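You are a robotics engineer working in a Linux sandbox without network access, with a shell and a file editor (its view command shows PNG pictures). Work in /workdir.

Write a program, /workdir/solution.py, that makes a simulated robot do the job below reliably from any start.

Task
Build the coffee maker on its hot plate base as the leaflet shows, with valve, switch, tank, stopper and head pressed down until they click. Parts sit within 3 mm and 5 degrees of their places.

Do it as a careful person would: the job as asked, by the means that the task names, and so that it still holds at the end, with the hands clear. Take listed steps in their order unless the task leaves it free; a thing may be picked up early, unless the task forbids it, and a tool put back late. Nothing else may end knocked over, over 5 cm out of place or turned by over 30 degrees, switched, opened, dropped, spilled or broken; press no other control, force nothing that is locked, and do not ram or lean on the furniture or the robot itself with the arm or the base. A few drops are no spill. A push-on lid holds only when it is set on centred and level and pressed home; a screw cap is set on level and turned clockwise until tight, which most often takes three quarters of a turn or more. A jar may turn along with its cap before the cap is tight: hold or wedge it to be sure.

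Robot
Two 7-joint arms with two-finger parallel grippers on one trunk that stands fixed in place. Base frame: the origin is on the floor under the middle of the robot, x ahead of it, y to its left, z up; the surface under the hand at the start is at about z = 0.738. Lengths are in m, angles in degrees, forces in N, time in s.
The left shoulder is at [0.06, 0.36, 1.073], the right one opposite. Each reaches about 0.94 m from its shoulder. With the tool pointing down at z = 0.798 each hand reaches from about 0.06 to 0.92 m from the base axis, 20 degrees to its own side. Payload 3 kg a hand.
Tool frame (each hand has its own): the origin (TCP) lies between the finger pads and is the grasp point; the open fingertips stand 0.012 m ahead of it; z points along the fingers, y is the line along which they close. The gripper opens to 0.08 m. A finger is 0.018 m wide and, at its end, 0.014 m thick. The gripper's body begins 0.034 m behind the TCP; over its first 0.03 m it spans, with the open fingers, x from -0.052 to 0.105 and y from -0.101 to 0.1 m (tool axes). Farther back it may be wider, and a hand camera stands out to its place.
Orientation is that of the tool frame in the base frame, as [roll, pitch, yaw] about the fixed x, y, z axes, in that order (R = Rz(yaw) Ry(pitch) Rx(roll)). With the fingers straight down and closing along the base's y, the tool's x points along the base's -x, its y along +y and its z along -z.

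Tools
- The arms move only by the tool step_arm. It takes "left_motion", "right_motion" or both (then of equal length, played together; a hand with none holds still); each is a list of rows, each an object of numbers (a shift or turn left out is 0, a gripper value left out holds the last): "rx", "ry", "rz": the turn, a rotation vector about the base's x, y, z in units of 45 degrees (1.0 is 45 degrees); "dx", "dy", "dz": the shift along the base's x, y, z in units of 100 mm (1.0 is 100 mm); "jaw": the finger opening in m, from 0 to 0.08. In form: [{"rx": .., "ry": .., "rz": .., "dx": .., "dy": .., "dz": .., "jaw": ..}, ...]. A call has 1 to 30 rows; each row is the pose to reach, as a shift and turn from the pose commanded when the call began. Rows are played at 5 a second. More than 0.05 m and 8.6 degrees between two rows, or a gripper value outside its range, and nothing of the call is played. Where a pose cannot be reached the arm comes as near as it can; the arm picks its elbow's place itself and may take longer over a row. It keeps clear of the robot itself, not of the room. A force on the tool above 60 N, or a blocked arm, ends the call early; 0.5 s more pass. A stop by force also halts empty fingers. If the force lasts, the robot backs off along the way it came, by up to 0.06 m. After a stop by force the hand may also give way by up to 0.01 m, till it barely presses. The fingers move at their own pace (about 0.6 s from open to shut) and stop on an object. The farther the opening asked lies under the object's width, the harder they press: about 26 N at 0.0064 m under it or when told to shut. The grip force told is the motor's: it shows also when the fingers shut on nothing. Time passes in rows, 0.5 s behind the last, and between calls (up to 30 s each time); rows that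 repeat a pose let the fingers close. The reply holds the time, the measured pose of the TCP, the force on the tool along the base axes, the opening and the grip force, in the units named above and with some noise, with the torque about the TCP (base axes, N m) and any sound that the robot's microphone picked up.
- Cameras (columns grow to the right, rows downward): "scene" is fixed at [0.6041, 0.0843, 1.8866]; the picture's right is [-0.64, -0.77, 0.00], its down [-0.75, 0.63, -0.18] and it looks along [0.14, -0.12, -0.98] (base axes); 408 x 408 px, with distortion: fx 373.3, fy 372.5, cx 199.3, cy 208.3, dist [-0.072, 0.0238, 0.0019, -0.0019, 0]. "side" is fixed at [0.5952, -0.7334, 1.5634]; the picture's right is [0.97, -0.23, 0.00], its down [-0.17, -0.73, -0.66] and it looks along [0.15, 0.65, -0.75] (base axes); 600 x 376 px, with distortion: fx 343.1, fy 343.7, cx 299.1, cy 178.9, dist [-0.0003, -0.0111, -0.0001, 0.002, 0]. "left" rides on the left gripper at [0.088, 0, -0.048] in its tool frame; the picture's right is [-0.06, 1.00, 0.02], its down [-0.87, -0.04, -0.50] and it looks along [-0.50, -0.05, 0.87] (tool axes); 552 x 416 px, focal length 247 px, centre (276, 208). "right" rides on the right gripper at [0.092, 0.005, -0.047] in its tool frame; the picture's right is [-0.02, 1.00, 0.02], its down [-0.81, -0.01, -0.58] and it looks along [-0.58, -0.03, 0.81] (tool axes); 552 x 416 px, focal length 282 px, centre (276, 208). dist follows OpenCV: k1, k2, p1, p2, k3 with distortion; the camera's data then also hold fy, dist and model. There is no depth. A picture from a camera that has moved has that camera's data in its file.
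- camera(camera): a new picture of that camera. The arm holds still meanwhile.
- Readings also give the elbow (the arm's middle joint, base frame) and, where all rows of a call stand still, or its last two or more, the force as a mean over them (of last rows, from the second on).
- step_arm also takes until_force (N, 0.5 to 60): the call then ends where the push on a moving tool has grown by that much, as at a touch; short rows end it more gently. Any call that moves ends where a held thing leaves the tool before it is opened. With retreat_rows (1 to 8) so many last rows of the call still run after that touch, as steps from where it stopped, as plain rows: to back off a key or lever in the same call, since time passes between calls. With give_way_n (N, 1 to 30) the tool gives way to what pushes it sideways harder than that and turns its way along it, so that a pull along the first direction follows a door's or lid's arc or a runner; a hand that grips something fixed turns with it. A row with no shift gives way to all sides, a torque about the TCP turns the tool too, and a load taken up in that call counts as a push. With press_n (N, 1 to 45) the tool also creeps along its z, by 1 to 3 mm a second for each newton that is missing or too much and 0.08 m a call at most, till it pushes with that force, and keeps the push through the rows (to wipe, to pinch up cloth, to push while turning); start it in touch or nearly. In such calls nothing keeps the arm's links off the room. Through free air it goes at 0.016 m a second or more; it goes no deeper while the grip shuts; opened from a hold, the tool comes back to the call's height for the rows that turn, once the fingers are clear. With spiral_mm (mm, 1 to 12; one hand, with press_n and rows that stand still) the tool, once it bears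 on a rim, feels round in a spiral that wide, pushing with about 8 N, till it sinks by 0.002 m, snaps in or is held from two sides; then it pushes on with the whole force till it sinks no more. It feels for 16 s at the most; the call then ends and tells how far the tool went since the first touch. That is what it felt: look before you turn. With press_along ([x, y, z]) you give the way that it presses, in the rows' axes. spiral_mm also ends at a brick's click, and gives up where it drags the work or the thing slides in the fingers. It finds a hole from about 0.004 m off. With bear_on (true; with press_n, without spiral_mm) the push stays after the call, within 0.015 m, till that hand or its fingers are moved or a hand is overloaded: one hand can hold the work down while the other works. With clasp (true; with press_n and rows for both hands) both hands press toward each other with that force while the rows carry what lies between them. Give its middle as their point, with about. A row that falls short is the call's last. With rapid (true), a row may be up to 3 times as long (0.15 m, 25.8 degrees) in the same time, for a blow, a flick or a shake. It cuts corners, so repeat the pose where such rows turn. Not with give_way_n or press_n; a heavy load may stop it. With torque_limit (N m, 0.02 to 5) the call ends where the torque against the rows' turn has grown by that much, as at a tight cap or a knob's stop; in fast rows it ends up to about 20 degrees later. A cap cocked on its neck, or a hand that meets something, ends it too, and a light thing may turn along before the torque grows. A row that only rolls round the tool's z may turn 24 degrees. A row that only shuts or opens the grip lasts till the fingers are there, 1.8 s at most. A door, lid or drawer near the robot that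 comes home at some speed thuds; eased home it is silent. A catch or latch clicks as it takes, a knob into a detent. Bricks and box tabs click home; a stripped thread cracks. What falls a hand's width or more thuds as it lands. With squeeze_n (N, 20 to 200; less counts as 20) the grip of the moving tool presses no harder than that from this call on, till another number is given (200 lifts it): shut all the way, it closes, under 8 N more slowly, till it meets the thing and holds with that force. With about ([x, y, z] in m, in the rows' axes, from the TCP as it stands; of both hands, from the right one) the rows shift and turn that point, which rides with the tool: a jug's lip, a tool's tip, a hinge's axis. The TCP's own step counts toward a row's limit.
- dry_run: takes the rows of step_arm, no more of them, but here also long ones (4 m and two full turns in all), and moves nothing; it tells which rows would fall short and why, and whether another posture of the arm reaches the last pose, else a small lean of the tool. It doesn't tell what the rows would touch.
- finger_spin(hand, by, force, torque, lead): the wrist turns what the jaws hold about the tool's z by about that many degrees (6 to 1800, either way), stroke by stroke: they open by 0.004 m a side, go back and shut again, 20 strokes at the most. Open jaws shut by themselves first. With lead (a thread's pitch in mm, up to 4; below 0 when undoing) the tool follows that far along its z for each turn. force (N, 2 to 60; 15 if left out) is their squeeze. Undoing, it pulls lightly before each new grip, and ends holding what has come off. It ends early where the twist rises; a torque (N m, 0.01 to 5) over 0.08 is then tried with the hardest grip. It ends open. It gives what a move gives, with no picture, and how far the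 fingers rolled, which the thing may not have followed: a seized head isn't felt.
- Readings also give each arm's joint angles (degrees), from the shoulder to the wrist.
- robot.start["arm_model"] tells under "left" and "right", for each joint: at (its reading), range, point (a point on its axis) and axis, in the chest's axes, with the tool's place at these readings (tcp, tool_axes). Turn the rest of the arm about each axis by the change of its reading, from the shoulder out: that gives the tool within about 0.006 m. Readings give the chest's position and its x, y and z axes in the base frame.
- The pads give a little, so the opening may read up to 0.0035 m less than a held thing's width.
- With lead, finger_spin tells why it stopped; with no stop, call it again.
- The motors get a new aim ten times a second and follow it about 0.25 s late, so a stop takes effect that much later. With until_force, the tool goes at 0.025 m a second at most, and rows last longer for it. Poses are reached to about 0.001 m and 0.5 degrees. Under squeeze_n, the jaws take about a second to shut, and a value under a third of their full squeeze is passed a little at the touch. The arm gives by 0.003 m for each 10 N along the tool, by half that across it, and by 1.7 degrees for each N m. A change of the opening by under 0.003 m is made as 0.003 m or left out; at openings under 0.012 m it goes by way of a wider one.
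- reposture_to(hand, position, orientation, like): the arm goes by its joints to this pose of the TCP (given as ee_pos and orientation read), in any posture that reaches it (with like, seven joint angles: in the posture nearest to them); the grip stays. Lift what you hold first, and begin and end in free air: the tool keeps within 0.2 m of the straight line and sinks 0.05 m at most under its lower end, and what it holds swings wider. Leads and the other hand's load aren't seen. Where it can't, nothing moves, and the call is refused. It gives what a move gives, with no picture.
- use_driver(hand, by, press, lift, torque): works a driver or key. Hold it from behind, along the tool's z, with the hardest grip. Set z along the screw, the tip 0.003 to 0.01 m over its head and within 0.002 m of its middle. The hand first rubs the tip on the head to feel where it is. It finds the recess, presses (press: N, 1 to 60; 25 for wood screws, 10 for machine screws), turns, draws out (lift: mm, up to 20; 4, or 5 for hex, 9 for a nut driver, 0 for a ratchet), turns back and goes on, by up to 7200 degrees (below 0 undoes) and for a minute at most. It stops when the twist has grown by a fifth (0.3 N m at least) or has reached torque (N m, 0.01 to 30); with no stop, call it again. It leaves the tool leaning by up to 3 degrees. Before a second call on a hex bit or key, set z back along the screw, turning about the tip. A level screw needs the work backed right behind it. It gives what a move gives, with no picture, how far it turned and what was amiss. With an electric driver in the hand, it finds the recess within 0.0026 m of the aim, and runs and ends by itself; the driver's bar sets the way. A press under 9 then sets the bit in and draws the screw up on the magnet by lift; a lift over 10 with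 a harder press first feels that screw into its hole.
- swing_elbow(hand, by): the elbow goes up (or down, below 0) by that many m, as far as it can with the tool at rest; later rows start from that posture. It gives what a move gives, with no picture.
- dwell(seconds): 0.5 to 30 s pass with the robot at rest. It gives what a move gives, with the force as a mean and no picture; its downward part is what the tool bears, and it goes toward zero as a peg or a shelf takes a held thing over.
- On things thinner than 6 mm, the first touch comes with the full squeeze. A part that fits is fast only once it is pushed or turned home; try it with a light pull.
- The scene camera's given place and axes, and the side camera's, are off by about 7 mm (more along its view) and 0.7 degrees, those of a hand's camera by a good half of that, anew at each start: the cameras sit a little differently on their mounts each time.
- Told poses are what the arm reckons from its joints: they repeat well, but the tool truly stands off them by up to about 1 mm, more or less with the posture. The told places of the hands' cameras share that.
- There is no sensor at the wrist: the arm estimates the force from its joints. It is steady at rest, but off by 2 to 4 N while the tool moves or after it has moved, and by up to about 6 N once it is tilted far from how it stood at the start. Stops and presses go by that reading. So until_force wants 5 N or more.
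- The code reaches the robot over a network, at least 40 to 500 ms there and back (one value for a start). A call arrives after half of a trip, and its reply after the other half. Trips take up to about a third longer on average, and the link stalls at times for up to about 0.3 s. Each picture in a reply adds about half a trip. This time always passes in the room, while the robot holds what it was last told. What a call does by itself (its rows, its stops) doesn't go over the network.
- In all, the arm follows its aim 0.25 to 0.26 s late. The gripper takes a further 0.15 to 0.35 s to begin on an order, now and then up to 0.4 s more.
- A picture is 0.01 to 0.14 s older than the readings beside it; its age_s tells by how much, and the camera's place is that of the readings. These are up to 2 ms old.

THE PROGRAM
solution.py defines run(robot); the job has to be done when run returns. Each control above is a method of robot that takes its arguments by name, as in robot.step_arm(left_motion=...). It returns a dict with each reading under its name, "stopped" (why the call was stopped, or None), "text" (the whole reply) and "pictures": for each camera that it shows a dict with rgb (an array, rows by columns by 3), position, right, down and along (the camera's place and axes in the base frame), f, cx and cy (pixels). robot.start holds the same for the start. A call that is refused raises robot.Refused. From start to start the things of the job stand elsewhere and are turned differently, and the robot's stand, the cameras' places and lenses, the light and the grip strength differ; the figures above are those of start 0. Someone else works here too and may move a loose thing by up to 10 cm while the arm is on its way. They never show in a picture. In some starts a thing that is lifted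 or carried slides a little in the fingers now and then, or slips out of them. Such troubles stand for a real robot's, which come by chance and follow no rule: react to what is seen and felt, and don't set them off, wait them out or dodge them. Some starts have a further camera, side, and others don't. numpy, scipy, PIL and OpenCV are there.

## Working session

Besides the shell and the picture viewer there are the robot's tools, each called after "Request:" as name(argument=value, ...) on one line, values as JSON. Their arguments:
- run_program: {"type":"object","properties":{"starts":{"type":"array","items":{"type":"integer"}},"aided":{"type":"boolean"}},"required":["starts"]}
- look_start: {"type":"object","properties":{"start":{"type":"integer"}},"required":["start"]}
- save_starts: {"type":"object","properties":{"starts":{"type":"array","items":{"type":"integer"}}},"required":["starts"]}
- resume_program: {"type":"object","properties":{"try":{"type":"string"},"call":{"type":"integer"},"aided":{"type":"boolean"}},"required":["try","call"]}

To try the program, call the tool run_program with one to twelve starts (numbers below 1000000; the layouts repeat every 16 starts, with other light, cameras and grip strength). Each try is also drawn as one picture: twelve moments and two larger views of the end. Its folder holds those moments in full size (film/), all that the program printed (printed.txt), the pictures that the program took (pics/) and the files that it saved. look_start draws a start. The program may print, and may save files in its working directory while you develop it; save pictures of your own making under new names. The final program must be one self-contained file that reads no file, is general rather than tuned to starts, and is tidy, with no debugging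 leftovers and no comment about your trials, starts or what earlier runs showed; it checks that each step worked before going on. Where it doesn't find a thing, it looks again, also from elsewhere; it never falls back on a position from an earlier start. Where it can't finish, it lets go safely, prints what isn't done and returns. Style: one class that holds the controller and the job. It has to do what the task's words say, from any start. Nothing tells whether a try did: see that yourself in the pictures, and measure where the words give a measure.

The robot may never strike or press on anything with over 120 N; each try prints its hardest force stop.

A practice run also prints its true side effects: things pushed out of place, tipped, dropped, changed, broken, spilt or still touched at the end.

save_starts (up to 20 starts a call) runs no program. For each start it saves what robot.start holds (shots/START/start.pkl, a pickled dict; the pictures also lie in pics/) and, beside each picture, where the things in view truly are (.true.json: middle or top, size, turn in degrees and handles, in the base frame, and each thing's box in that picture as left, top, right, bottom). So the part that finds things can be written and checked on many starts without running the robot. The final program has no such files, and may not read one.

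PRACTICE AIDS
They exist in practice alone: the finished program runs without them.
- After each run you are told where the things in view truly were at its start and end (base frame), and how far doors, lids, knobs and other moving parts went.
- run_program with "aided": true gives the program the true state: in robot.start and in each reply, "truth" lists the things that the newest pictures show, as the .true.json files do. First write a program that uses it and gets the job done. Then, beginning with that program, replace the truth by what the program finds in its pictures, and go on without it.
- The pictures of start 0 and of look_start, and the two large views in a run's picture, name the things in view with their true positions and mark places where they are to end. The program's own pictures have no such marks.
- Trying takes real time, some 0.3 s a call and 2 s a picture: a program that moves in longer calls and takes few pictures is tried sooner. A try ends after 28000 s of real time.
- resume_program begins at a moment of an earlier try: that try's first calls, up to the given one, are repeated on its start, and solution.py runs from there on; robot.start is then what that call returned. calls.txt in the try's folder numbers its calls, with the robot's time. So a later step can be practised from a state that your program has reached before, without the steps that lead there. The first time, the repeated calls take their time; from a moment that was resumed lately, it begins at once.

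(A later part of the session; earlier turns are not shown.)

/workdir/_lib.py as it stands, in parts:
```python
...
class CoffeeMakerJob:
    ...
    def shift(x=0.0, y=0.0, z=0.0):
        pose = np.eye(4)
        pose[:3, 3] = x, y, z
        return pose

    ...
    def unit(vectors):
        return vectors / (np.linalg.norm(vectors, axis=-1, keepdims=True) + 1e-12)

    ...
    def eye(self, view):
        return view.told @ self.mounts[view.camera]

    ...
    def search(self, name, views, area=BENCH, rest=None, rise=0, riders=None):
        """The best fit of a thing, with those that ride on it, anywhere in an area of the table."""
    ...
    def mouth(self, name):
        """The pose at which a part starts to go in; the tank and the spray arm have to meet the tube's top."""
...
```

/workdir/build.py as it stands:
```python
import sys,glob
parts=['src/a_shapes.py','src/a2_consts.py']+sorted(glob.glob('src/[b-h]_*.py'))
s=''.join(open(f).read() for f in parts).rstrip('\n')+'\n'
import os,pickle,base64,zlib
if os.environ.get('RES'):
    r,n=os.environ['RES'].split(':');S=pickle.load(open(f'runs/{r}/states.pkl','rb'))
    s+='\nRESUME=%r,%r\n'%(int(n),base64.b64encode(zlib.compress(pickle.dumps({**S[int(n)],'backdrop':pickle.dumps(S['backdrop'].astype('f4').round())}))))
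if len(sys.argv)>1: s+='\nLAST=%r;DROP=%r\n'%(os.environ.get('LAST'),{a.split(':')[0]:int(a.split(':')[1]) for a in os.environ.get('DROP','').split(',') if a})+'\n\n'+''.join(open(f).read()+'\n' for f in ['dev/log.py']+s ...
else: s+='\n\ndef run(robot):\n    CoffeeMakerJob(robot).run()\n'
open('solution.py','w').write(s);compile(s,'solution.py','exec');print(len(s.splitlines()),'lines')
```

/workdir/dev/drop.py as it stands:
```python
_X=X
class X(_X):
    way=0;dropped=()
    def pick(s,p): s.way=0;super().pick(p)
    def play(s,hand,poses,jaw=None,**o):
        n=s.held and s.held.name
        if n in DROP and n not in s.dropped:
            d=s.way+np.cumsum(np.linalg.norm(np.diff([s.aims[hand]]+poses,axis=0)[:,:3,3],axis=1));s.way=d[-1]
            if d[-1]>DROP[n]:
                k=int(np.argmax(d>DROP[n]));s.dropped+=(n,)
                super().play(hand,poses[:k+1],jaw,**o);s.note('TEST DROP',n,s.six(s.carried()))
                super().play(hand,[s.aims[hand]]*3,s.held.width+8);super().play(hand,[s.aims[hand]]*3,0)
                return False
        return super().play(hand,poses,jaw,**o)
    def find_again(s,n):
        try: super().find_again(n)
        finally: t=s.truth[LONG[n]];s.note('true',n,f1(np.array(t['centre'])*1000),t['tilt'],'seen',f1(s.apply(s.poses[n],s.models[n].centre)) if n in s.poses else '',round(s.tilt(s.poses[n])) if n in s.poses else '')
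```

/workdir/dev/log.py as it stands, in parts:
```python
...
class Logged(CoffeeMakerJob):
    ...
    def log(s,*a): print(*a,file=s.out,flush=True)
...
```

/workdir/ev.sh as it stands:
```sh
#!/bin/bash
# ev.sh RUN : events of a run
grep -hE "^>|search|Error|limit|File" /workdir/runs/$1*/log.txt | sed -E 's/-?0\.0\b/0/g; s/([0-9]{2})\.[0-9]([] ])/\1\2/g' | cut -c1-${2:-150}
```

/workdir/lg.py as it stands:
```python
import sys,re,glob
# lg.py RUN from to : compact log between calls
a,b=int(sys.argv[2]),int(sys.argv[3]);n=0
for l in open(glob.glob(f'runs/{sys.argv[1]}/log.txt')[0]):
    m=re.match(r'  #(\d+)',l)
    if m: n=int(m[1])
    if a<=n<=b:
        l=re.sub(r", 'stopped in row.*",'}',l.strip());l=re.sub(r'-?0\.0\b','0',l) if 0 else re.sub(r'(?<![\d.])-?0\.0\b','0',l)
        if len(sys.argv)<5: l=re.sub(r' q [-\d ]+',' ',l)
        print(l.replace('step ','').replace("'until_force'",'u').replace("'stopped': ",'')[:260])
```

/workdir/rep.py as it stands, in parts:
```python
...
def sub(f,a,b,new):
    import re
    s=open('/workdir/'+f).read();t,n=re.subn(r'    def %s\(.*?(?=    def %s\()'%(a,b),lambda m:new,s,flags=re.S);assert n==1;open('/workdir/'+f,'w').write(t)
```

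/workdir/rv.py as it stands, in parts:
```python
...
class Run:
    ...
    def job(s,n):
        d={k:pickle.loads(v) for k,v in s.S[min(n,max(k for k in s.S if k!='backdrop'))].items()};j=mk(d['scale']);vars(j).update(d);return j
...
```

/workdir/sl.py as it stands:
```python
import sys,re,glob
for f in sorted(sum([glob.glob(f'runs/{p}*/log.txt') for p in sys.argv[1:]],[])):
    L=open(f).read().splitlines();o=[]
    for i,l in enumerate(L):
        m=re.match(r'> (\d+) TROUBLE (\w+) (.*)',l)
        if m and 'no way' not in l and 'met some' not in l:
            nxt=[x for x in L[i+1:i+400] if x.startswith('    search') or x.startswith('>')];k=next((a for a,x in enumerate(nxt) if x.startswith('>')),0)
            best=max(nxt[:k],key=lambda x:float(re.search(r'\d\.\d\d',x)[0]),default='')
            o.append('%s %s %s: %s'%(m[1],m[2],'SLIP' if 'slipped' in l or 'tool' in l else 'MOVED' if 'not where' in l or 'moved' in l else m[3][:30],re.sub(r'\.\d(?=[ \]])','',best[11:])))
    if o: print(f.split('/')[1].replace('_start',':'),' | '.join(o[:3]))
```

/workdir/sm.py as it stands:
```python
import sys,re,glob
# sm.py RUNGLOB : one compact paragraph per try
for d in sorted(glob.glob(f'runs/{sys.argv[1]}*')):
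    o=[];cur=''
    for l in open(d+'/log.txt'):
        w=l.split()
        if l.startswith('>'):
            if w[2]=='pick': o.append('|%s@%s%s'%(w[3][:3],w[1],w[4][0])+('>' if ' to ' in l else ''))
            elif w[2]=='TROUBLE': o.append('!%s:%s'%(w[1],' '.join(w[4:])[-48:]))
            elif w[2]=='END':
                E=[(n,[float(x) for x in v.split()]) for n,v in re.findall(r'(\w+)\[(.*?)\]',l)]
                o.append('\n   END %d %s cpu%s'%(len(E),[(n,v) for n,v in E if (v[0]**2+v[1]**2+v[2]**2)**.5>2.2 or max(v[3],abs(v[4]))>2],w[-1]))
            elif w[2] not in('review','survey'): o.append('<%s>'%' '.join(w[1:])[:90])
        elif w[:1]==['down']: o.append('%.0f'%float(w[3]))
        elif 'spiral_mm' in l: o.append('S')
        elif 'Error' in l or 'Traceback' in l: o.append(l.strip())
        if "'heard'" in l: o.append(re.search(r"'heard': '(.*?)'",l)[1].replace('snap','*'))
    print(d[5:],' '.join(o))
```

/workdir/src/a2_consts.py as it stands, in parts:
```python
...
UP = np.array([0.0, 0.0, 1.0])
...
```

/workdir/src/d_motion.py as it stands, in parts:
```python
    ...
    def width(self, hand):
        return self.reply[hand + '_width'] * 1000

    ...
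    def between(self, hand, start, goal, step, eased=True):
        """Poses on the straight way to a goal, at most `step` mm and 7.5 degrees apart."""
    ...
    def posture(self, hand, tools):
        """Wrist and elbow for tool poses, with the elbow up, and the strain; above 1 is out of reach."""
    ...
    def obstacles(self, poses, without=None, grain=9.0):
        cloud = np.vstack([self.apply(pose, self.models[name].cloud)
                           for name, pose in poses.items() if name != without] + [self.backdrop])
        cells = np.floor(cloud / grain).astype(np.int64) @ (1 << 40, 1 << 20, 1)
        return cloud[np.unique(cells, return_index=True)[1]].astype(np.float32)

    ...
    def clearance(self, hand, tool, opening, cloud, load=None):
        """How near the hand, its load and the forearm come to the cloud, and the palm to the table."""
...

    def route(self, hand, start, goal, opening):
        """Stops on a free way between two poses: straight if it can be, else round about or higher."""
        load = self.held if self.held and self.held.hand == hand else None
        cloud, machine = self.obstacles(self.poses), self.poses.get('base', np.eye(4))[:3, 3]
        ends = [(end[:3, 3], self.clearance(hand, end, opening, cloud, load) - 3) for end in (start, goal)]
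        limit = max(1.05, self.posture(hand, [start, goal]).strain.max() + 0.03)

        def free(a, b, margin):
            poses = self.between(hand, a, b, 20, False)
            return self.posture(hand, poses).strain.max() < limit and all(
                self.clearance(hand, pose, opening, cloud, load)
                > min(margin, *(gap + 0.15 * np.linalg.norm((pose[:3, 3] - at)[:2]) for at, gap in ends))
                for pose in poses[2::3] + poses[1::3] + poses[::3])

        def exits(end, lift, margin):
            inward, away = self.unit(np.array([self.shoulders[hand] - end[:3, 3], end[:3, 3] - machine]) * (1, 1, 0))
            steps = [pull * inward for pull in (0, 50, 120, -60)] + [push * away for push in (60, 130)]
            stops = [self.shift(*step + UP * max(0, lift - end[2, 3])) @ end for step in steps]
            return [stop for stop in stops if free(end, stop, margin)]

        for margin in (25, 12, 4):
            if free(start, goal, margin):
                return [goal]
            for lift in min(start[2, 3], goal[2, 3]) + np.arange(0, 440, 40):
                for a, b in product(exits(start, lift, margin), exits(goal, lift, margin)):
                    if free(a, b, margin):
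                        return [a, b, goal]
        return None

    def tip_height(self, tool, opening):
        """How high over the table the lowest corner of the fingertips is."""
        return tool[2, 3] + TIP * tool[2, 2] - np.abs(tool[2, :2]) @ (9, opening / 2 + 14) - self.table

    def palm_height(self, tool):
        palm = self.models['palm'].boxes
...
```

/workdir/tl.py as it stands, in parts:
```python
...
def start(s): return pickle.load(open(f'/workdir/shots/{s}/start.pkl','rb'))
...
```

```bash
cd /workdir && python3 sm.py 028 && ./ev.sh 028_start128 | tail -50
```

```text
028_start123 |swi@32r 3 * |val@62r 14 14 10 5 * |tub@104l -2 |tan@132l 179 2 * |jug@166r -0 |sto@194r 0 * |hea@224l 1 * |con@263r 1 |mes@290r 1 |arm@316l 0 0 <345 nudge arm> |cov@364l -0 
   END 11 [] cpu82
028_start124 |swi@32l 1 * |val@60l 7 3 * |tub@92l 0 |tan@118l> |tan@138l 178 * 1 |jug@170r 1 |sto@198r 0 * <228 nudge stopper> |hea@247l 1 * |con@289r 2 |mes@316r 1 |arm@343l 2 2 |cov@372l 8 S 1 
   END 11 [] cpu103
028_start125 |swi@32l 1 * |val@60l 12 6 * |tub@95l -1 |tan@121l 170 1 * |jug@155r -1 |sto@183r 1 * |hea@212l 2 * |con@251r !255:the cone is not where it was |con@261r 1 |mes@288r 1 |arm@314l 1 1 |cov@345l 1 
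   END 11 [] cpu110
028_start126 |swi@32r 2 * |val@61l 7 4 * |tub@94l 0 |tan@120l 177 * 0 |jug@152l> |jug@172r 0 <200 nudge jug> |sto@221r 1 * |hea@252l 1 * |con@289r 1 |mes@315r 0 |arm@341r> |arm@361l 1 1 |cov@390l 0 
   END 11 [] cpu96
028_start127 |swi@32r 2 * |val@64l 12 12 * |tub@122r -0 |tan@148l 169 * 0 |jug@182r -0 |sto@210r 1 * |hea@238l 3 * |con@276r 1 |mes@302r -0 |arm@328r 0 0 |cov@355l 0 
   END 11 [] cpu81
028_start128 |jug@32r> |swi@52r 2 * |val@81l 6 4 * |tub@114r -0 |tan@142l |tan@164l thud !176:tool; the commanded pose is now the measured one thud !218:cannot find the tank !260:cannot find the tank !302:cannot find the tank !344:cannot find the tank !386:cannot find the tank 
   END 3 [] cpu210
    search tank 0.25 266 [912 -485 795 -45 97 -97]
    search tank 0.35 157 [938 -512 796 82 41 41]
    search_fallen tank 0.44 137 [-0.3 -0.1 0.2 -9.8 -5.0 -11]
    search_anyhow tank 0.12 1009 [0.7 -0.3 -5.5 0.2 -1.7 0.3]
> 302 TROUBLE tank cannot find the tank
    search tank 0.08 672 [601 180 738 0 0 -93]
    search tank 0.13 313 [811 203 768 -5.2 89 5.2]
    search tank 0.13 304 [812 203 767 -123 -7.2 -123]
    search tank 0.08 936 [614 65 796 -89 -12 12]
    search tank 0.08 602 [556 197 796 84 37 37]
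    search_fallen tank 0.08 885 [0 0.4 0 0.8 5.2 -1.2]
    search_anyhow tank 0.13 436 [0.8 1.0 0.3 -0.8 -3.3 -1.0]
    search tank 0.16 357 [616 -30 738 0 0 -50]
    search tank 0.07 412 [941 275 769 44 81 -44]
    search tank 0.17 162 [879 332 769 -106 -34 -106]
    search tank 0.38 101 [957 327 796 -87 26 -26]
    search tank 0.40 97 [955 327 797 32 108 108]
    search_fallen tank 0.40 94 [0.1 -0.4 0.8 4.2 0.5 2.8]
    search_anyhow tank 0.13 479 [0.1 -1.9 -3.2 0.9 -0.4 5.0]
    search tank 0.23 341 [1008 -548 738 0 0 -149]
    search tank 0.24 330 [891 -621 768 100 41 -100]
    search tank 0.38 136 [865 -642 769 66 -71 66]
    search tank 0.28 231 [926 -497 797 -46 96 -96]
    search tank 0.36 157 [933 -501 798 83 40 40]
    search_fallen tank 0.39 133 [-0.2 1.2 0.9 5.7 -0.5 6.6]
    search_anyhow tank 0.10 949 [-0.6 -0.5 -4.6 0.4 -0.5 3.1]
> 344 TROUBLE tank cannot find the tank
    search tank 0.17 365 [765 103 738 0 0 -29]
    search tank 0.12 348 [796 200 768 -5.3 89 5.3]
    search tank 0.12 303 [811 203 767 -124 -6.9 -124]
    search tank 0.07 947 [664 114 795 -82 -42 42]
    search tank 0.07 597 [555 197 796 84 37 37]
    search_fallen tank 0.08 932 [0.1 0.5 0.6 1.0 0.4 0.3]
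    search_anyhow tank 0.11 450 [1.0 0.4 -0.5 -1.6 -2.7 -1.1]
    search tank 0.15 402 [614 -56 738 0 0 -117]
    search tank 0.25 154 [924 298 769 -78 63 78]
    search tank 0.27 145 [856 364 768 -109 -31 -109]
    search tank 0.23 189 [939 314 797 -44 98 -98]
    search tank 0.32 124 [938 313 798 84 38 38]
    search_fallen tank 0.30 132 [-0.3 0.6 -0.2 -1.2 -1.6 1.2]
    search_anyhow tank 0.15 475 [1.3 -2.6 -1.5 1.8 2.6 0.7]
    search tank 0.21 326 [989 -543 738 0 0 -134]
    search tank 0.23 319 [892 -616 769 98 43 -98]
    search tank 0.39 140 [821 -633 771 66 -71 66]
    search tank 0.27 233 [928 -498 797 -46 96 -96]
    search tank 0.35 165 [929 -499 798 83 40 40]
    search_fallen tank 0.41 139 [-0.3 1.1 1.2 -2.9 -5.6 -3.6]
    search_anyhow tank 0.15 996 [4.0 -0.9 -3.6 0.3 -3.2 0.6]
> 386 TROUBLE tank cannot find the tank
> 387 END switch[-0.6 -1.3 0 0 0] valve[-0.2 0.4 -0.9 0 0] tube[-0.5 -0.7 -0.4 0 0] cpu 210
```

View /workdir/runs/028_start128/film.png

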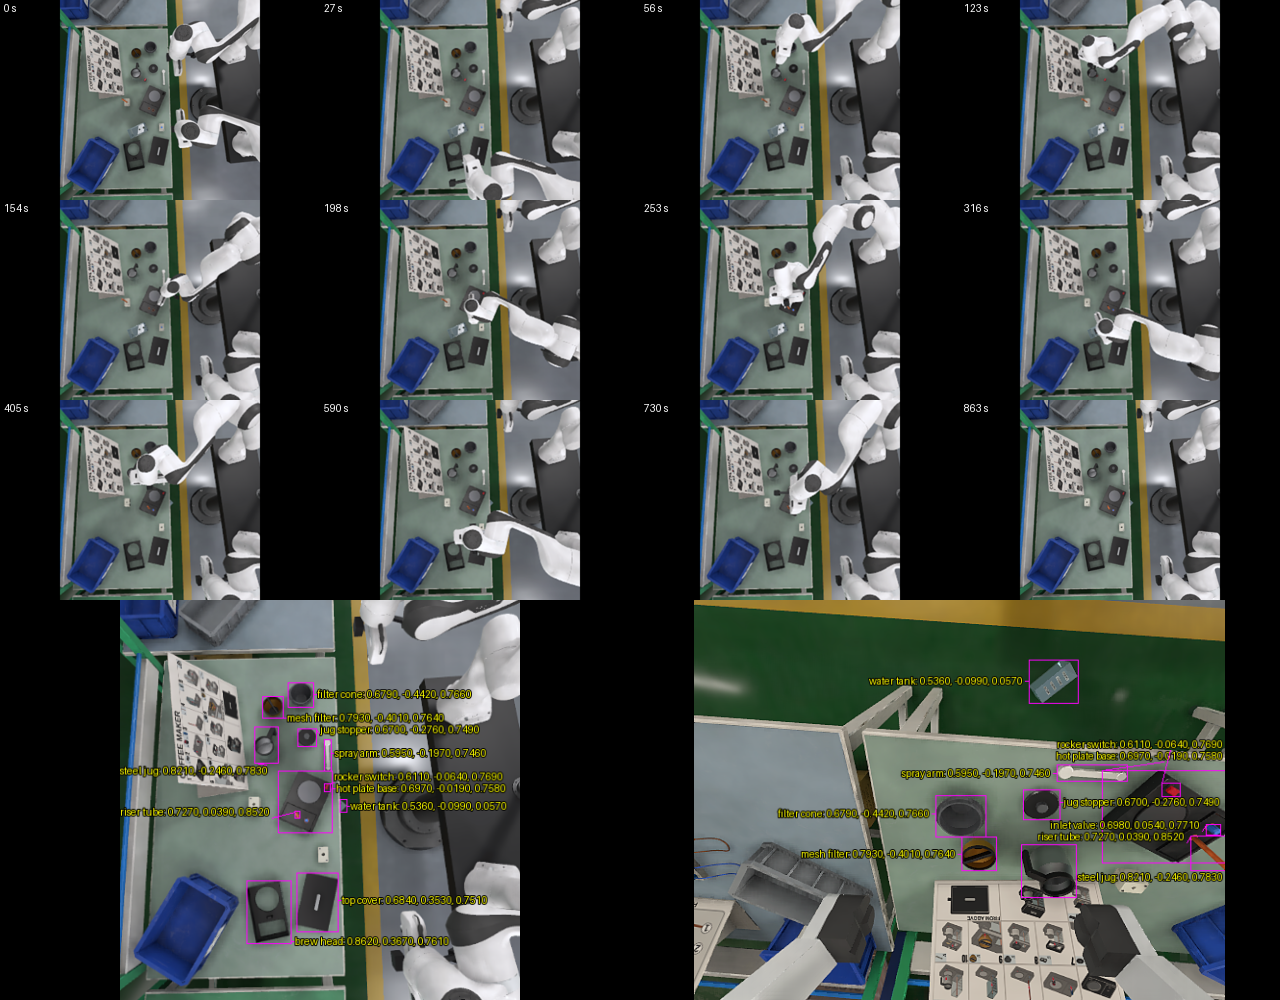

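```bash
cd /workdir && python3 lg.py 028_start128 142 180 | cut -c1-230
```

```text
#142 cam right
sight_machine base 0.96 498 [-0.3 0.2 0 0 0 0.1]
<genexpr> tube 0.99 137 [-0.4 -0.7 0 -0.2 0.1 0]
<genexpr> tube 1.00 137 [-0.1 -0.2 -0.1 0 0 0]
> 142 review tube [0 -0.3 -0.4 0 0 -0.1] true [0.4 -0.3 -0.4 0 0] False
> 142 pick tank left 4 [0 -36.5 139.4 7.9 -7.9 89.8]
#143 r 17 [-108.5 -422.1 90.3]  -> [469.9 -420.1 1108.4] F [0.9 0.2 0.3] w80.0 g0 
#144 repo r 1 [0 0 0]  -> [470.0 -420.3 1108.2] F [1.0 -0.3 0] w80.0 g0 
#145 l 14 [308.2 -244.7 -170.3]  -> [778.1 175.0 937.4] F [0.6 0.9 0.2] w72.0 g0 
#146 cam left
sight_part tank 0.93 297 [-0.4 -0.3 0 0 0 0.1]
sight_part tank 0.93 297 [0 0 0 0 0 0]
#147 l 6 [-0.4 0.2 -32.0]  -> [777.8 175.1 905.9] F [0.2 0.1 0.5] w72.0 g0 
#148 cam left
sight_part tank 0.99 398 [0.2 -0.1 0 0 0 -0.2]
sight_part tank 0.96 695 [-0.1 0 0 0 0 0.1]
#149 l 3 [0 -0.1 -4.0]  -> [778.2 175.1 902.2] F [0.4 0.4 1.0] w72.0 g0 
#150 l 8 [0 0 -21.5] {u: 8} -> [778.1 175.0 879.9] F [0.3 1.5 0.2] w72.0 g0 
#151 l 3 [-0.2 -0.1 -2.2] {u: 8} -> [777.2 175.0 877.9] F [1.5 0.9 0.4] w72.0 g0 
#152 l 3 [0 0 0] {'squeeze_n': 20} -> [777.2 175.0 877.9] F [1.5 0.9 0.5] w62.0 g18 
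#153 l 3 [0 0 0] {'squeeze_n': 200} -> [777.1 175.0 877.9] F [1.1 0.9 0.6] w62.0 g26 
#154 l 8 [0 0 60.0]  -> [777.3 175.0 938.4] F [0.1 0.5 -1.7] w61.5 g25 
#155 cam left
check_grip tank 0.18 283 [0.1 0.1 0 -0.1 0.1 0]
check_grip tank 0.78 275 [1.4 0 -10.2 0.2 0.1 0]
check_grip tank 0.78 275 [1.1 0 -9.9 0.3 0.3 -0.1]
check_grip tank 0.77 273 [0 0 -15.4 0.3 0.3 0]
check_grip tank 0.95 320 [3.9 0.1 3.4 0.4 -0.1 -0.1]
#156 l 3 [2.8 1.0 5.9]  -> [780.5 176.2 944.1] F [0.8 0.6 -0.1] w61.5 g24 
#157 cam left
check_grip tank 0.95 318 [0.1 0 0 0 0 0]
#158 l 6 [0 0 -30.0]  -> [779.9 176.4 913.9] F [1.4 0.8 0.4] w61.5 g25 
#159 l 7 [0 0 -15.8] {u: 8} -> [780.4 176.5 898.0] F [0.5 0.9 -0.9] w61.5 g25 
#160 l 3 [0 -0.5 -2.4] {u: 8} -> [780.4 175.5 896.1] F [1.1 1.1 -0.3] w61.5 g25 
#161 l 3 [0 0.2 -2.8] {u: 8} -> [780.2 175.4 895.0] F [2.1 1.7 3.4] w61.5 g25 
#162 l 3 [0 0 3.3]  -> [780.2 175.7 895.4] F [0.7 0.7 0.3] w61.5 g24 
#163 l 3 [0 0 0]  -> [780.1 175.8 896.7] F [0.4 0.5 0.8] w71.5 g0 
#164 l 8 [0 0 50.0]  -> [780.5 175.6 946.1] F [0.8 0.6 0] w71.5 g0 
> 164 pick tank left 4 [0 -36.5 139.4 7.9 -7.9 89.8]
#165 l 3 [-2.4 -0.7 -8.4]  -> [778.2 175.6 937.5] F [1.2 0.5 1.3] w71.5 g0 
#166 cam left
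sight_part tank 0.93 297 [-0.5 -0.5 0 0 0 0.1]
sight_part tank 0.93 297 [0 0 0 0 0 0]
#167 l 6 [-0.7 0.3 -32.0]  -> [777.5 175.1 905.7] F [1.3 2.4 1.5] w71.5 g0 
#168 cam left
sight_part tank 0.99 397 [0 0 0 0 0 -0.1]
sight_part tank 0.96 694 [0 0 0 0 0 0.1]
#169 l 3 [0 0.1 -4.0]  -> [777.3 175.3 901.9] F [1.0 1.4 0.7] w71.5 g0 
#170 l 8 [0 0 -21.5] {u: 8} -> [777.6 175.4 880.5] F [0.9 1.6 0.9] w71.5 g0 
#171 l 3 [-0.2 -0.2 -2.7] {u: 8} -> [776.7 175.2 877.9] F [0.8 0.8 0] w71.5 g0 
#172 l 3 [0 0 0] {'squeeze_n': 20} -> [776.6 175.2 877.9] F [0.7 0.6 0.1] w62.0 g18 
#173 l 3 [0 0 0] {'squeeze_n': 200} -> [776.6 175.2 877.9] F [0.7 0.5 0.1] w62.0 g26 
#174 l 8 [0 0 60.0]  -> [776.9 175.6 937.8] F [1.6 1.0 -1.2] w62.0 g26 
#175 cam left
check_grip tank 0.99 282 [0 0 -0.2 0 0 0]
#176 l 21 [-82.3 -118.8 180.6]  -> [661.4 135.0 1048.0] F [0.7 0.4 0.6] w0 g2 {'the held thing left the tool', 'heard': 'thud'}
> 176 TROUBLE tank stopped in row 10 (left hand): the held thing left the tool; the commanded pose is now the measured one
#177 l 5 [-16.9 16.0 -76.7]  -> [644.1 150.7 970.9] F [0.7 -0.7 0.9] w79.8 g0 {'heard': 'thud'}
#178 cam left
#179 l 8 [28.7 -140.7 0]  -> [673.1 10.3 971.1] F [2.1 0.7 0.4] w79.8 g0 
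#180 cam left
```

```bash
cd /workdir && python3 sl.py 01 020 021 022 023 024 028 | cut -c1-260; python3 - <<'E'
import glob,re
for f in sorted(glob.glob('runs/0[12]*/log.txt')):
    L=open(f).read().splitlines()
    for i,l in enumerate(L):
        if 'held thing left' in l and l.startswith('#') and not any('TEST' in x for x in L[i-3:i+3]):
            p=[x for x in L[:i] if ' pick ' in x][-1:]
            print(f.split('/')[1],p and p[0].split()[1:4],l[:110])
E
```

```text
013:10 333 arm no free way for the hand:  | 333 arm no free way for the hand:  | 333 arm no free way for the hand: 
015:100 135 valve MOVED: base 0.89 1114 [709 28 750 -0 0 -92]
015:101 193 jug SLIP: jug 0.85 517 [842 -27 734 0 -0 -79] | 274 head it did not go in:  | 283 head it did not go in: 
015:102 79 valve SLIP: valve 0.44 117 [720 241 741 0 0 0] | 122 valve cannot find the valve: valve 0.29 317 [721 227 741 0 0 0] | 164 valve cannot find the valve: valve 0.29 316 [721 227 741 0 0 0]
015:103 310 mesh SLIP: mesh 0.98 957 [739 -168 732 0 0 85]
016:102 341 cover SLIP: cover 0.97 608 [698 421 738 0 0 99]
016:104 168 jug SLIP: jug 0.83 561 [799 -121 744 -0 -0 -101]
016:107 44 switch MOVED: base 0.91 866 [688 37 741 -0 0 -84]
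016:108 233 head MOVED: head 0.95 884 [887 455 730 0 -0 -95] | 372 cover it did not go in: 
018:101 75 valve SLIP: valve 1.00 150 [590 273 735 -0 -0 -0]
018:113 36 switch MOVED: switch 0.97 422 [645 -6 740 0 -0 -68] | 226 stopper SLIP: stopper 0.87 327 [710 -116 740 0 0 -0] | 436 cover it did not go in: 
018:114 34 switch MOVED: switch 0.98 408 [761 -263 741 76 54 -87]
018:115 500 arm it does not go over the tube:  | 601 arm it does not go over the tube:  | 721 arm it does not go over the tube: 
019:115 107 valve the valve is not to be seen in: fallen valve 0.89 20 [-0 -0 0 1 -0 -0] | 115 valve MOVED: valve 0.65 226 [689 22 748 0 -0 0]
020:116 36 switch MOVED: jug 0.89 492 [842 -119 748 -0 -0 -85]
020:117 348 mesh SLIP: mesh 0.97 826 [700 -328 733 0 0 -111]
020:118 104 valve the valve is not to be seen in: valve 0.73 116 [670 84 748 0 0 -0]
028:125 255 cone MOVED: cone 0.68 256 [726 -71 737 0 0 -0]
028:128 176 tank SLIP: fallen tank 0.40 137 [-0 0 0 -8 -7 -8] | 218 tank cannot find the tank: tank 0.46 104 [1014 -602 738 -0 0 51] | 260 tank cannot find the tank: fallen tank 0.44 137 [-0 -0 0 -9 -5 -11]
```

```bash
cd /workdir && cat src/c_search.py
```

```text
    # ------------------------------------------------------------------ searching

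    def uncovered(self, view, without):
        """For a coarse grid of pixels: the rays, and whether they miss the hands and all known things."""
        rows, columns = view.rgb.shape[:2]
        pixels = np.stack(np.meshgrid(np.arange(1.5, columns, 4), np.arange(1.5, rows, 4)), -1)
        rays = self.rays(view, pixels.reshape(-1, 2))
        things = [item for item in [*self.poses.items(), *view.hands] if item[0] not in without]
        free = self.cast(things, self.eye(view)[:3, 3], rays)[0] == TABLE
        return rays.reshape(*pixels.shape[:2], 3), free.reshape(pixels.shape[:2])

    def tints(self, view):
        """The picture's colours measured against the table's, which is its commonest bright tint."""
        if view.tints is None:
            rays, free = self.uncovered(view, ())
            origin = self.eye(view)[:3, 3]
            ground = origin + rays * (self.table - origin[2]) / np.minimum(rays[..., 2:], -1e-3)
            free = free & (np.abs(ground[..., :2] - (760, 50)) < (180, 500)).all(-1)
            colours = cv2.resize(view.rgb, free.shape[::-1], interpolation=cv2.INTER_AREA)[free] + 1
            table = np.array(COLOURS['table'], np.float32)
            if len(colours) > 50:
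                colours = colours[colours[:, 1] > 0.7 * np.percentile(colours[:, 1], 75)]
                colours = colours[::1 + len(colours) // 500]
                hues = np.log(colours[:, ::2] / colours[:, 1:2])
                alike = np.linalg.norm(hues[:, None] - hues, axis=2) < 0.025
                table = np.median(colours[alike[alike.sum(1).argmax()]], axis=0)
            logs = np.log(cv2.blur(view.rgb, (3, 3)) / table * 0.85 + 0.15)
            view.tints = np.dstack([logs.mean(2), logs[..., 0] - logs[..., 1], logs[..., 2] - logs[..., 1]])
        return view.tints

    def sweep(self, views, colour, area, heights, without):
        """For each cell of level grids, how far the views agree (0 to 1) that it has the colour."""
        (x0, x1), (y0, y1) = area
        size = int((x1 - x0) / CELL), int((y1 - y0) / CELL)
        sums = np.zeros((len(heights), size[1], size[0], 2), np.float32) + np.float32([-0.23, 0.1]) * len(views)
        mean, spread = np.float32(TINTS[colour])
        for view in views:
            likeness = np.exp(-0.5 * (((self.tints(view) - mean) / spread) ** 4).sum(2))
            free = cv2.resize(self.uncovered(view, without)[1].astype(np.float32), likeness.shape[::-1])
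            votes = np.dstack([np.log(0.1 + 0.9 * likeness) * free, free])
            lens = np.array([[view.f, 0, view.centre[0]], [0, view.f, view.centre[1]], [0, 0, 1]])
            for level, z in zip(sums, heights):
                cells = np.array([[CELL, 0, x0], [0, CELL, y0], [0, 0, z], [0, 0, 1]])
                level += cv2.warpPerspective(votes, lens @ inv(self.eye(view))[:3] @ cells, size,
                                             flags=cv2.WARP_INVERSE_MAP | cv2.INTER_LINEAR)
        return np.exp(sums[..., 0] / sums[..., 1])

    def candidates(self, name, views, area, rest, turns):
        """The likeliest places, each with its likely poses: the thing's colour within it, and not around it."""
        model = self.models[name]
        body, cloud = self.apply(rest, model.body), self.apply(rest, model.cloud)
        low, high = body[:, 2].min(), body[:, 2].max()
        heights = np.linspace(high - 1, low + 0.3 * (high - low), int(np.clip((high - low) / 40, 1, 4)))
        half = int(np.linalg.norm(cloud[:, :2], axis=1).max() / CELL) + 7
        wide = np.add(area, (-half * CELL, half * CELL))
        grids = self.sweep(views, model.main, wide, heights, (name, name + ' stand'))

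        def footprint(points, turn, grow):
            image = np.zeros((2 * half + 1,) * 2, np.float32)
            cells = np.rint(self.apply(self.turn(z=turn), points) / CELL).astype(int) + half
            image[cells[:, 1], cells[:, 0]] = 1
            image = cv2.morphologyEx(image, cv2.MORPH_CLOSE, np.ones((3, 3)))
            if grow:
                image[binary_fill_holes(image)] = 1
            return cv2.dilate(image, cv2.getStructuringElement(cv2.MORPH_ELLIPSE, (2 * grow + 1,) * 2))

        scores = np.zeros((len(turns), *grids.shape[1:]), np.float32)
        for score, turn in zip(scores, turns):
            ring = footprint(body, turn, 5) - footprint(body, turn, 2)
            for grid, z in zip(grids, heights):
                inside = footprint(body[np.abs(body[:, 2] - z) < 5], turn, 0)
                score += cv2.filter2D(grid, -1, inside / inside.sum() - ring / ring.sum()) / len(heights)
        scores = scores[:, half:-half, half:-half]
        for _ in range(12):
            _, y, x = np.unravel_index(scores.argmax(), scores.shape)
            place, tints, poses = self.shift(area[0][0] + x * CELL, area[1][0] + y * CELL), scores[:, y, x], []
            tint = tints.max()
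            while tints.max() >= tint - 0.2 * abs(tint):
                turn = turns[tints.argmax()]
                poses.append(place @ self.turn(z=turn) @ rest)
                tints[np.abs((turns - turn + 180) % 360 - 180) < 15] = -9
            yield tint, poses
            scores[:, max(y - 6, 0):y + 7, max(x - 6, 0):x + 7] = -1

    def search(self, name, views, area=BENCH, rest=None, rise=0, riders=None):
        """The best fit of a thing, with those that ride on it, anywhere in an area of the table."""
        if rest is None:
            rest = self.shift(z=self.table + STAND_FLOOR * (name + ' stand' in SHAPES))
        spins = name in PARTS and PARTS[name].round and abs(rest[2, 2]) > 0.99
        best = Record(pose=None, score=0, count=0, tint=0, merit=-1)
        for tint, poses in self.candidates(name, views, area, rest, np.arange(0, 360, 360 if spins else 6)):
            if tint < (0.85 if best.score > 0.7 else 0.4) * best.tint:
                break
            for pose in poses:
                guess = {name: pose, **{other: pose @ place for other, place in (riders or {}).items()}}
                fitted = self.fit(guess, views, (6, 6, rise, 0, 0, 0 if spins else 8))
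                fitted.score *= min(1, fitted.count / 60)
                fitted.tint, fitted.merit = tint, fitted.score + 0.3 * tint + 0.15 * np.log(1 + fitted.count)
                best = max(best, fitted, key=lambda found: found.merit)
        return best

    def fallen_poses(self, name):
        """The ways in which a part can lie on its side; the tube may also lean on something."""
        if name == 'tube':
            return [self.grounded(name, self.turn(y=tilt)) for tilt in range(90, 15, -7)]
        faces = ConvexHull(self.models[name].cloud - self.models[name].centre).equations
        feet = -faces[:, :3] * faces[:, 3:]
        overhang = (feet @ faces[:, :3].T + faces[:, 3]).max(1)
        ups = -faces[np.argsort(overhang)[:np.sum(overhang < 0.015 * self.models[name].radius)], :3]
        if PARTS[name].round:
            ups = np.c_[-np.hypot(*ups.T[:2]), 0 * ups[:, 1], ups[:, 2]]
        poses = []
        for up in ups[np.abs(ups[:, 2] - 0.3) < 0.6]:
            if all(pose[2, :3] @ up < 0.94 for pose in poses):
                turn = self.unit(np.cross(up, UP)) * np.degrees(np.arccos(up[2]))
                poses.append(self.grounded(name, self.turn(*turn)))
        return poses

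    def search_fallen(self, name, views, area):
        """The best fit of a part that lies on its side."""
        best = max((self.search(name, views, area, rest, rise=2) for rest in self.fallen_poses(name)),
                   key=lambda found: found.merit, default=Record(score=0, merit=-1))
        if best.score:
            middle = best.pose @ self.shift(*self.models[name].centre)
            slack = (2, 2, 2, 4, 4, 0 if PARTS[name].round else 12)
            fine = self.fit(best.poses, views, slack, frame=middle, spans=(9, 6, 4, 2.5))
            if fine.score > best.score + 0.08 and fine.count >= 60:
                best.pose, best.merit, best.score = fine.pose, best.merit + fine.score - best.score, fine.score
            if PARTS[name].round:
                best.pose = best.pose @ self.turn(z=np.degrees(np.arctan2(best.pose[2, 1], best.pose[2, 0])))
            if (best.pose - self.grounded(name, best.pose))[2, 3] < 3:
                best.pose = self.grounded(name, best.pose)
            best.poses = {name: best.pose}
        return best

    def patch(self, views, colour, area, close):
        """The largest patch of a colour at the table's level, as a grid."""
        mask = np.uint8(self.sweep(views, colour, area, [self.table], ())[0] > 0.3)
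        for step, size in ((cv2.MORPH_CLOSE, close), (cv2.MORPH_OPEN, close + 4)):
            mask = cv2.morphologyEx(mask, step, np.ones((size, size)))
        count, labels, stats, _ = cv2.connectedComponentsWithStats(mask)
        return labels == 1 + (stats[1:, cv2.CC_STAT_AREA].argmax() if count > 1 else 0)

    def map_bench(self, views):
        """Notes the table's extent, and the faces of the crate and of the leaflet, which leans back."""
        walls = [np.zeros((1, 3))]
        for colour, lean, top in (('paper', 0.55, 265), ('navy', 0, 135)):
            first = self.patch(views, colour, BACK_OF_BENCH, 7).argmax(1)
            foot = CELL * np.c_[first, np.arange(len(first))][first > 0] + np.min(BACK_OF_BENCH, axis=1)
            walls += [np.insert(foot + (lean * z, 0), 2, self.table + z, axis=1) for z in range(0, top, 8)]
        self.backdrop = np.vstack(walls)
        bare = cv2.erode(np.uint8(self.patch(views, 'table', BENCH, 3)), np.ones((17, 17)))
        used = [self.apply(pose, self.models[name].cloud[::9])[:, :2] for name, pose in self.poses.items()]
        self.room = ConvexHull(np.vstack(used + [CELL * np.argwhere(bare.T) + np.min(BENCH, axis=1)])).equations
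```

```bash
cd /workdir && cp -r src src_bak3 && cat rep.py && sed -n 1,60p rv.py && cat t14.py && cat dev/log.py
```

```text
def rep(f,*pairs):
    f='/workdir/'+f;s=open(f).read()
    for a,b in zip(pairs[::2],pairs[1::2]):
        assert s.count(a)==1,(s.count(a),a)
        s=s.replace(a,b)
    open(f,'w').write(s)
def sub(f,a,b,new):
    import re
    s=open('/workdir/'+f).read();t,n=re.subn(r'    def %s\(.*?(?=    def %s\()'%(a,b),lambda m:new,s,flags=re.S);assert n==1;open('/workdir/'+f,'w').write(t)
from off import *
import os,re
class Run:
    def __init__(s,r):
        s.d=glob.glob(f'/workdir/runs/{r}')[0];s.S=pickle.load(open(s.d+'/states.pkl','rb'))
        cams=[int(l.split()[0]) for l in open(s.d+'/calls.txt') if l.strip().endswith('camera')]
        fs=sorted((f for f in glob.glob(s.d+'/pics/*.png') if not os.path.basename(f).startswith('000')),key=lambda f:int(os.path.basename(f).split('_')[0]))
        s.files=dict(zip(cams[::-1],fs[::-1]))
    def job(s,n):
        d={k:pickle.loads(v) for k,v in s.S[min(n,max(k for k in s.S if k!='backdrop'))].items()};j=mk(d['scale']);vars(j).update(d);return j
    def view(s,j,n):
        f=s.files[n];r=j.reply;j.reply=pickle.loads(s.S[n-1]['reply']);v=j.make_view('left' if 'left' in f else 'right',tl.Cam(f).d);j.reply=r;return v
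if __name__=='__main__':
    R=Run(sys.argv[1]);k=float(sys.argv[2]);ims=[]
    for a in sys.argv[4:]:
        n=int(a.rstrip('r'));j=R.job(n);v=R.view(j,n)
        if j.held: j.poses[j.held.name]=j.tool(j.held.hand)@j.held.pose
        im=overlay(j,v,[] if a.endswith('r') else list(j.poses),k=k);cv2.putText(im,str(n),(3,14),0,.5,(255,255,0),1);ims.append(im)
    sheet(ims,int(sys.argv[3]))
from rv import *
R=Run(sys.argv[1]);j=R.job(int(sys.argv[2]));j.backdrop=R.S['backdrop'];n=sys.argv[3]
for k in range(6):
    t=time.time();q=j.plan(n,j.poses)
    if q: print('seat',q.hand,q.cost);break
    q=j.detour(n);print(q.name,q.hand,'%.0f'%q.cost,q.spot[:3,3],'tilt %.0f'%j.tilt(q.spot),'%.0fs'%(time.time()-t))
    j.poses[q.name]=j.upright(q.spot) if j.tilt(q.spot)<12 else q.spot
    if n in TWOFOLD and j.tilt(j.poses[n])<12 and abs(j.yaw(np.linalg.inv(j.seat(n))@j.poses[n]))>90: j.poses[n]=j.poses[n]@j.turn(z=180)
import pickle,time,traceback
np.set_printoptions(precision=2,suppress=True,linewidth=200)
LONG=dict(base='hot plate base',tube='riser tube',jug='steel jug',cone='filter cone',mesh='mesh filter',arm='spray arm',cover='top cover',valve='inlet valve',switch='rocker switch',tank='water tank',stopper='jug stopper',head='brew head')
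def f1(v): return '['+' '.join('%.1f'%a for a in np.ravel(v))+']'
class Logged(CoffeeMakerJob):
    def __init__(s,robot):
        s.n=0;s.out=open('log.txt','w');s.full=open('texts.txt','w');s.truth={t['name']:t for t in robot.start.get('truth',[])};s.t0=time.process_time();s.states={}
        robot.start.setdefault('arm_model',{h:{'point':[[.06,.36*g,0]]} for h,g in SIDES.items()})
        super().__init__(robot);s.resumed='RESUME' in globals()
        if s.resumed:
            import base64,zlib
            s.n=RESUME[0];vars(s).update({k:pickle.loads(v) for k,v in pickle.loads(zlib.decompress(base64.b64decode(RESUME[1]))).items()});s.set_scale(s.scale)
    def log(s,*a): print(*a,file=s.out,flush=True)
    def six(s,p): return f1(np.r_[p[:3,3],s.rotation(p)])
    def call(s,control,**a):
        s.states[s.n]={k:pickle.dumps(v) for k,v in vars(s).items() if k in('poses','mounts','scale','table','built','held','brackets','aims','lost','room','clicked')}
        s.states[s.n]['reply']=pickle.dumps({k:v for k,v in s.reply.items() if k!='pictures'})
        s.states['backdrop']=s.backdrop
        r=super().call(control,**a);s.n+=1
        print(s.n,control,r['text'],file=s.full,flush=True)
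        for t in r.get('truth',[]): s.truth[t['name']]=t
        h=a.get('hand') or ('left' if 'left_motion' in a else 'right')
        extra={k:v for k,v in r.items() if not k.startswith(('left','right','chest')) and k not in('text','time','pictures','truth') and v}
        if 'stopped' in extra: extra['stopped']=extra['stopped'].split('): ',1)[-1].replace('the force on the tool changed by as much as was asked','TOUCH').split('; the commanded')[0]
        if control=='camera': s.log('  #%d cam'%s.n,a['camera'],extra or '')
        elif control=='dry_run': s.log('  #%d dry'%s.n,extra)
        else:
            rows=a.get(h+'_motion',[{}])
            s.log('  #%d'%s.n,control[:4],h[0],len(rows),f1([rows[-1].get(k,0)*100 for k in('dx','dy','dz')]),{k:v for k,v in a.items() if 'motion' not in k and control=='step_arm'} or '','->',f1(s.tool(h)[:3,3]),'F',f1(s.force(h)),'w%.1f'%s.width(h),'g%.0f'%r[h+'_finger_force'],'q',*[int(q) for q in r[h+'_joint angles'][2:]],extra or '')
        return r
    def dump(s): pickle.dump(s.states,open('states.pkl','wb'))
    def true_pose(s,n):
        t=s.truth[LONG[n]];c=s.models[n].centre
        return s.shift(*np.array(t['centre'])*1000)@s.turn(z=t['yaw'])@s.shift(*-c)
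```

```bash
cd /workdir && export OMP_NUM_THREADS=1 && cat > t24.py <<'E'
# t24.py : replay the carrying routes of recorded runs with the current router
from rv import *
for r in sys.argv[1:]:
    R=Run(r);o=[];L=open(R.d+'/log.txt').read().splitlines();t=time.time()
    for i,l in enumerate(L):
        if ' pick ' in l and ' to ' not in l:
            ns=[int(re.search(r'#(\d+)',x)[1]) for x in L[i:i+40] if "'squeeze_n': 200" in x]
            if not ns: continue
            j=R.job(ns[0]+3);j.backdrop=R.S['backdrop'];k=R.job(ns[0]+1)
            if not j.held: j=k;j.backdrop=R.S['backdrop']
            h=j.held.hand;start=k.aims[h];goal=j.shift(z=30)@j.mouth(j.held.name)@np.linalg.inv(j.held.pose)
            w=j.route(h,start,goal,j.width(h));P=np.array([start]+w)[:,:3,3];d=np.diff(P,axis=0)
            o.append('%s %d/%d x%d'%(j.held.name[:3],np.linalg.norm(d[:,:2],axis=1).sum(),np.abs(d[:,2]).sum(),P[:,0].min()))
    print(r[4:],' '.join(o),'%.1fs'%(time.time()-t))
E
python3 t24.py 028_start12{3,4,5,6,7,8}
python3 - <<'E'
from rep import *
sub('src/d_motion.py','route','tip_height','''    def route(self, hand, start, goal, opening):
        """Stops on a free way between two poses: straight if it can be, else higher or round about."""
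        load = self.held if self.held and self.held.hand == hand else None
        cloud, machine = self.obstacles(self.poses), self.poses.get('base', np.eye(4))[:3, 3]
        ends = [(end[:3, 3], self.clearance(hand, end, opening, cloud, load) - 3) for end in (start, goal)]
        limit, tried = max(1.05, self.posture(hand, [start, goal]).strain.max() + 0.03), {}

        def free(a, b, margin):
            leg = a.tobytes(), b.tobytes(), margin
            if leg not in tried:
                poses = self.between(hand, a, b, 20, False)
                tried[leg] = self.posture(hand, poses).strain.max() < limit and all(
                    self.clearance(hand, pose, opening, cloud, load)
                    > min(margin, *(gap + 0.15 * np.linalg.norm((pose[:3, 3] - at)[:2]) for at, gap in ends))
                    for pose in poses[2::3] + poses[1::3] + poses[::3])
            return tried[leg]

        def exits(end, lift):
            inward, away = self.unit(np.array([self.shoulders[hand] - end[:3, 3], end[:3, 3] - machine]) * (1, 1, 0))
            steps = [pull * inward for pull in (0, 50, 120, -60)] + [push * away for push in (60, 130)]
            return [self.shift(*step + UP * max(0, lift - end[2, 3])) @ end for step in steps]

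        ways = [way for lift in min(start[2, 3], goal[2, 3]) + np.arange(0, 440, 40)
                for way in product(exits(start, lift), exits(goal, lift))]
        ways.sort(key=lambda way: np.linalg.norm(np.diff([start, *way, goal], axis=0)[:, :3, 3] * (2, 2, 1), axis=1).sum())
        for margin in (25, 12, 4):
            if free(start, goal, margin):
                return [goal]
            for a, b in ways:
                if free(start, a, margin) and free(goal, b, margin) and free(a, b, margin):
                    return [a, b, goal]
        return None

''')
E
python3 t24.py 028_start12{3,4,5,6,7,8}
```

```text
start123 swi 54/3 x698 val 307/0 x597 tub 213/1 x730 tan 263/193 x583 jug 150/11 x758 sto 258/103 x642 hea 359/235 x737 con 487/233 x556 mes 350/218 x749 arm 343/207 x540 cov 367/203 x663 5.9s
start124 swi 92/3 x603 val 279/1 x575 tub 124/79 x762 tan 394/192 x613 jug 183/10 x726 sto 356/100 x617 hea 393/235 x750 con 328/234 x724 mes 372/219 x644 arm 298/207 x589 cov 439/200 x721 6.2s
start125 swi 123/2 x624 val 369/1 x458 tub 150/79 x712 tan 117/183 x748 jug 364/70 x677 sto 339/95 x589 hea 376/265 x702 con 189/242 x676 con 189/242 x676 mes 391/228 x631 arm 649/182 x523 cov 529/192 x480 6.5s
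start126 swi 99/2 x626 val 166/0 x548 tub 201/0 x639 tan 313/191 x557 jug 194/10 x635 sto 408/100 x577 hea 366/238 x651 con 348/236 x638 mes 344/220 x671 arm 556/190 x529 cov 515/199 x528 7.2s
start127 swi 100/1 x619 val 171/0 x649 tub 184/1 x713 tan 339/182 x582 jug 170/8 x771 sto 282/95 x641 hea 476/169 x731 con 338/243 x719 mes 335/229 x601 arm 444/181 x499 cov 448/191 x698 6.1s
start128 swi 179/2 x610 val 139/79 x645 tub 170/79 x727 tan 320/196 x589 tan 321/180 x586 1.2s
start123 swi 54/3 x698 val 136/79 x622 tub 170/78 x730 tan 152/193 x658 jug 150/11 x758 sto 248/103 x677 hea 398/235 x727 con 500/233 x556 mes 350/218 x749 arm 343/207 x540 cov 367/203 x663 3.4s
start124 swi 92/3 x603 val 176/158 x623 tub 124/79 x762 tan 243/192 x641 jug 183/10 x726 sto 241/100 x666 hea 424/235 x750 con 328/234 x724 mes 372/219 x644 arm 298/207 x589 cov 439/200 x721 3.4s
start125 swi 123/2 x624 val 146/158 x576 tub 153/79 x712 tan 117/183 x748 jug 364/70 x677 sto 221/95 x659 hea 414/265 x702 con 189/242 x676 con 189/242 x676 mes 391/228 x631 arm 529/217 x523 cov 347/207 x599 3.8s
start126 swi 99/2 x626 val 146/0 x548 tub 201/0 x639 tan 131/191 x676 jug 194/10 x635 sto 197/100 x669 hea 400/238 x634 con 348/236 x638 mes 344/220 x671 arm 394/209 x636 cov 389/200 x545 3.7s
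start127 swi 100/1 x619 val 171/0 x649 tub 184/1 x713 tan 176/182 x687 jug 147/71 x771 sto 211/95 x689 hea 454/249 x714 con 338/243 x719 mes 374/229 x601 arm 218/218 x614 cov 448/191 x698 3.0s
start128 swi 179/2 x610 val 139/79 x645 tub 170/79 x727 tan 159/196 x697 tan 162/180 x693 0.8s
```

```bash
cd /workdir && DROP=stopper:130,head:130,cone:130,mesh:150,arm:130,cover:150 python3 build.py dev/x3.py dev/drop.py
```

```text
1725 lines
```

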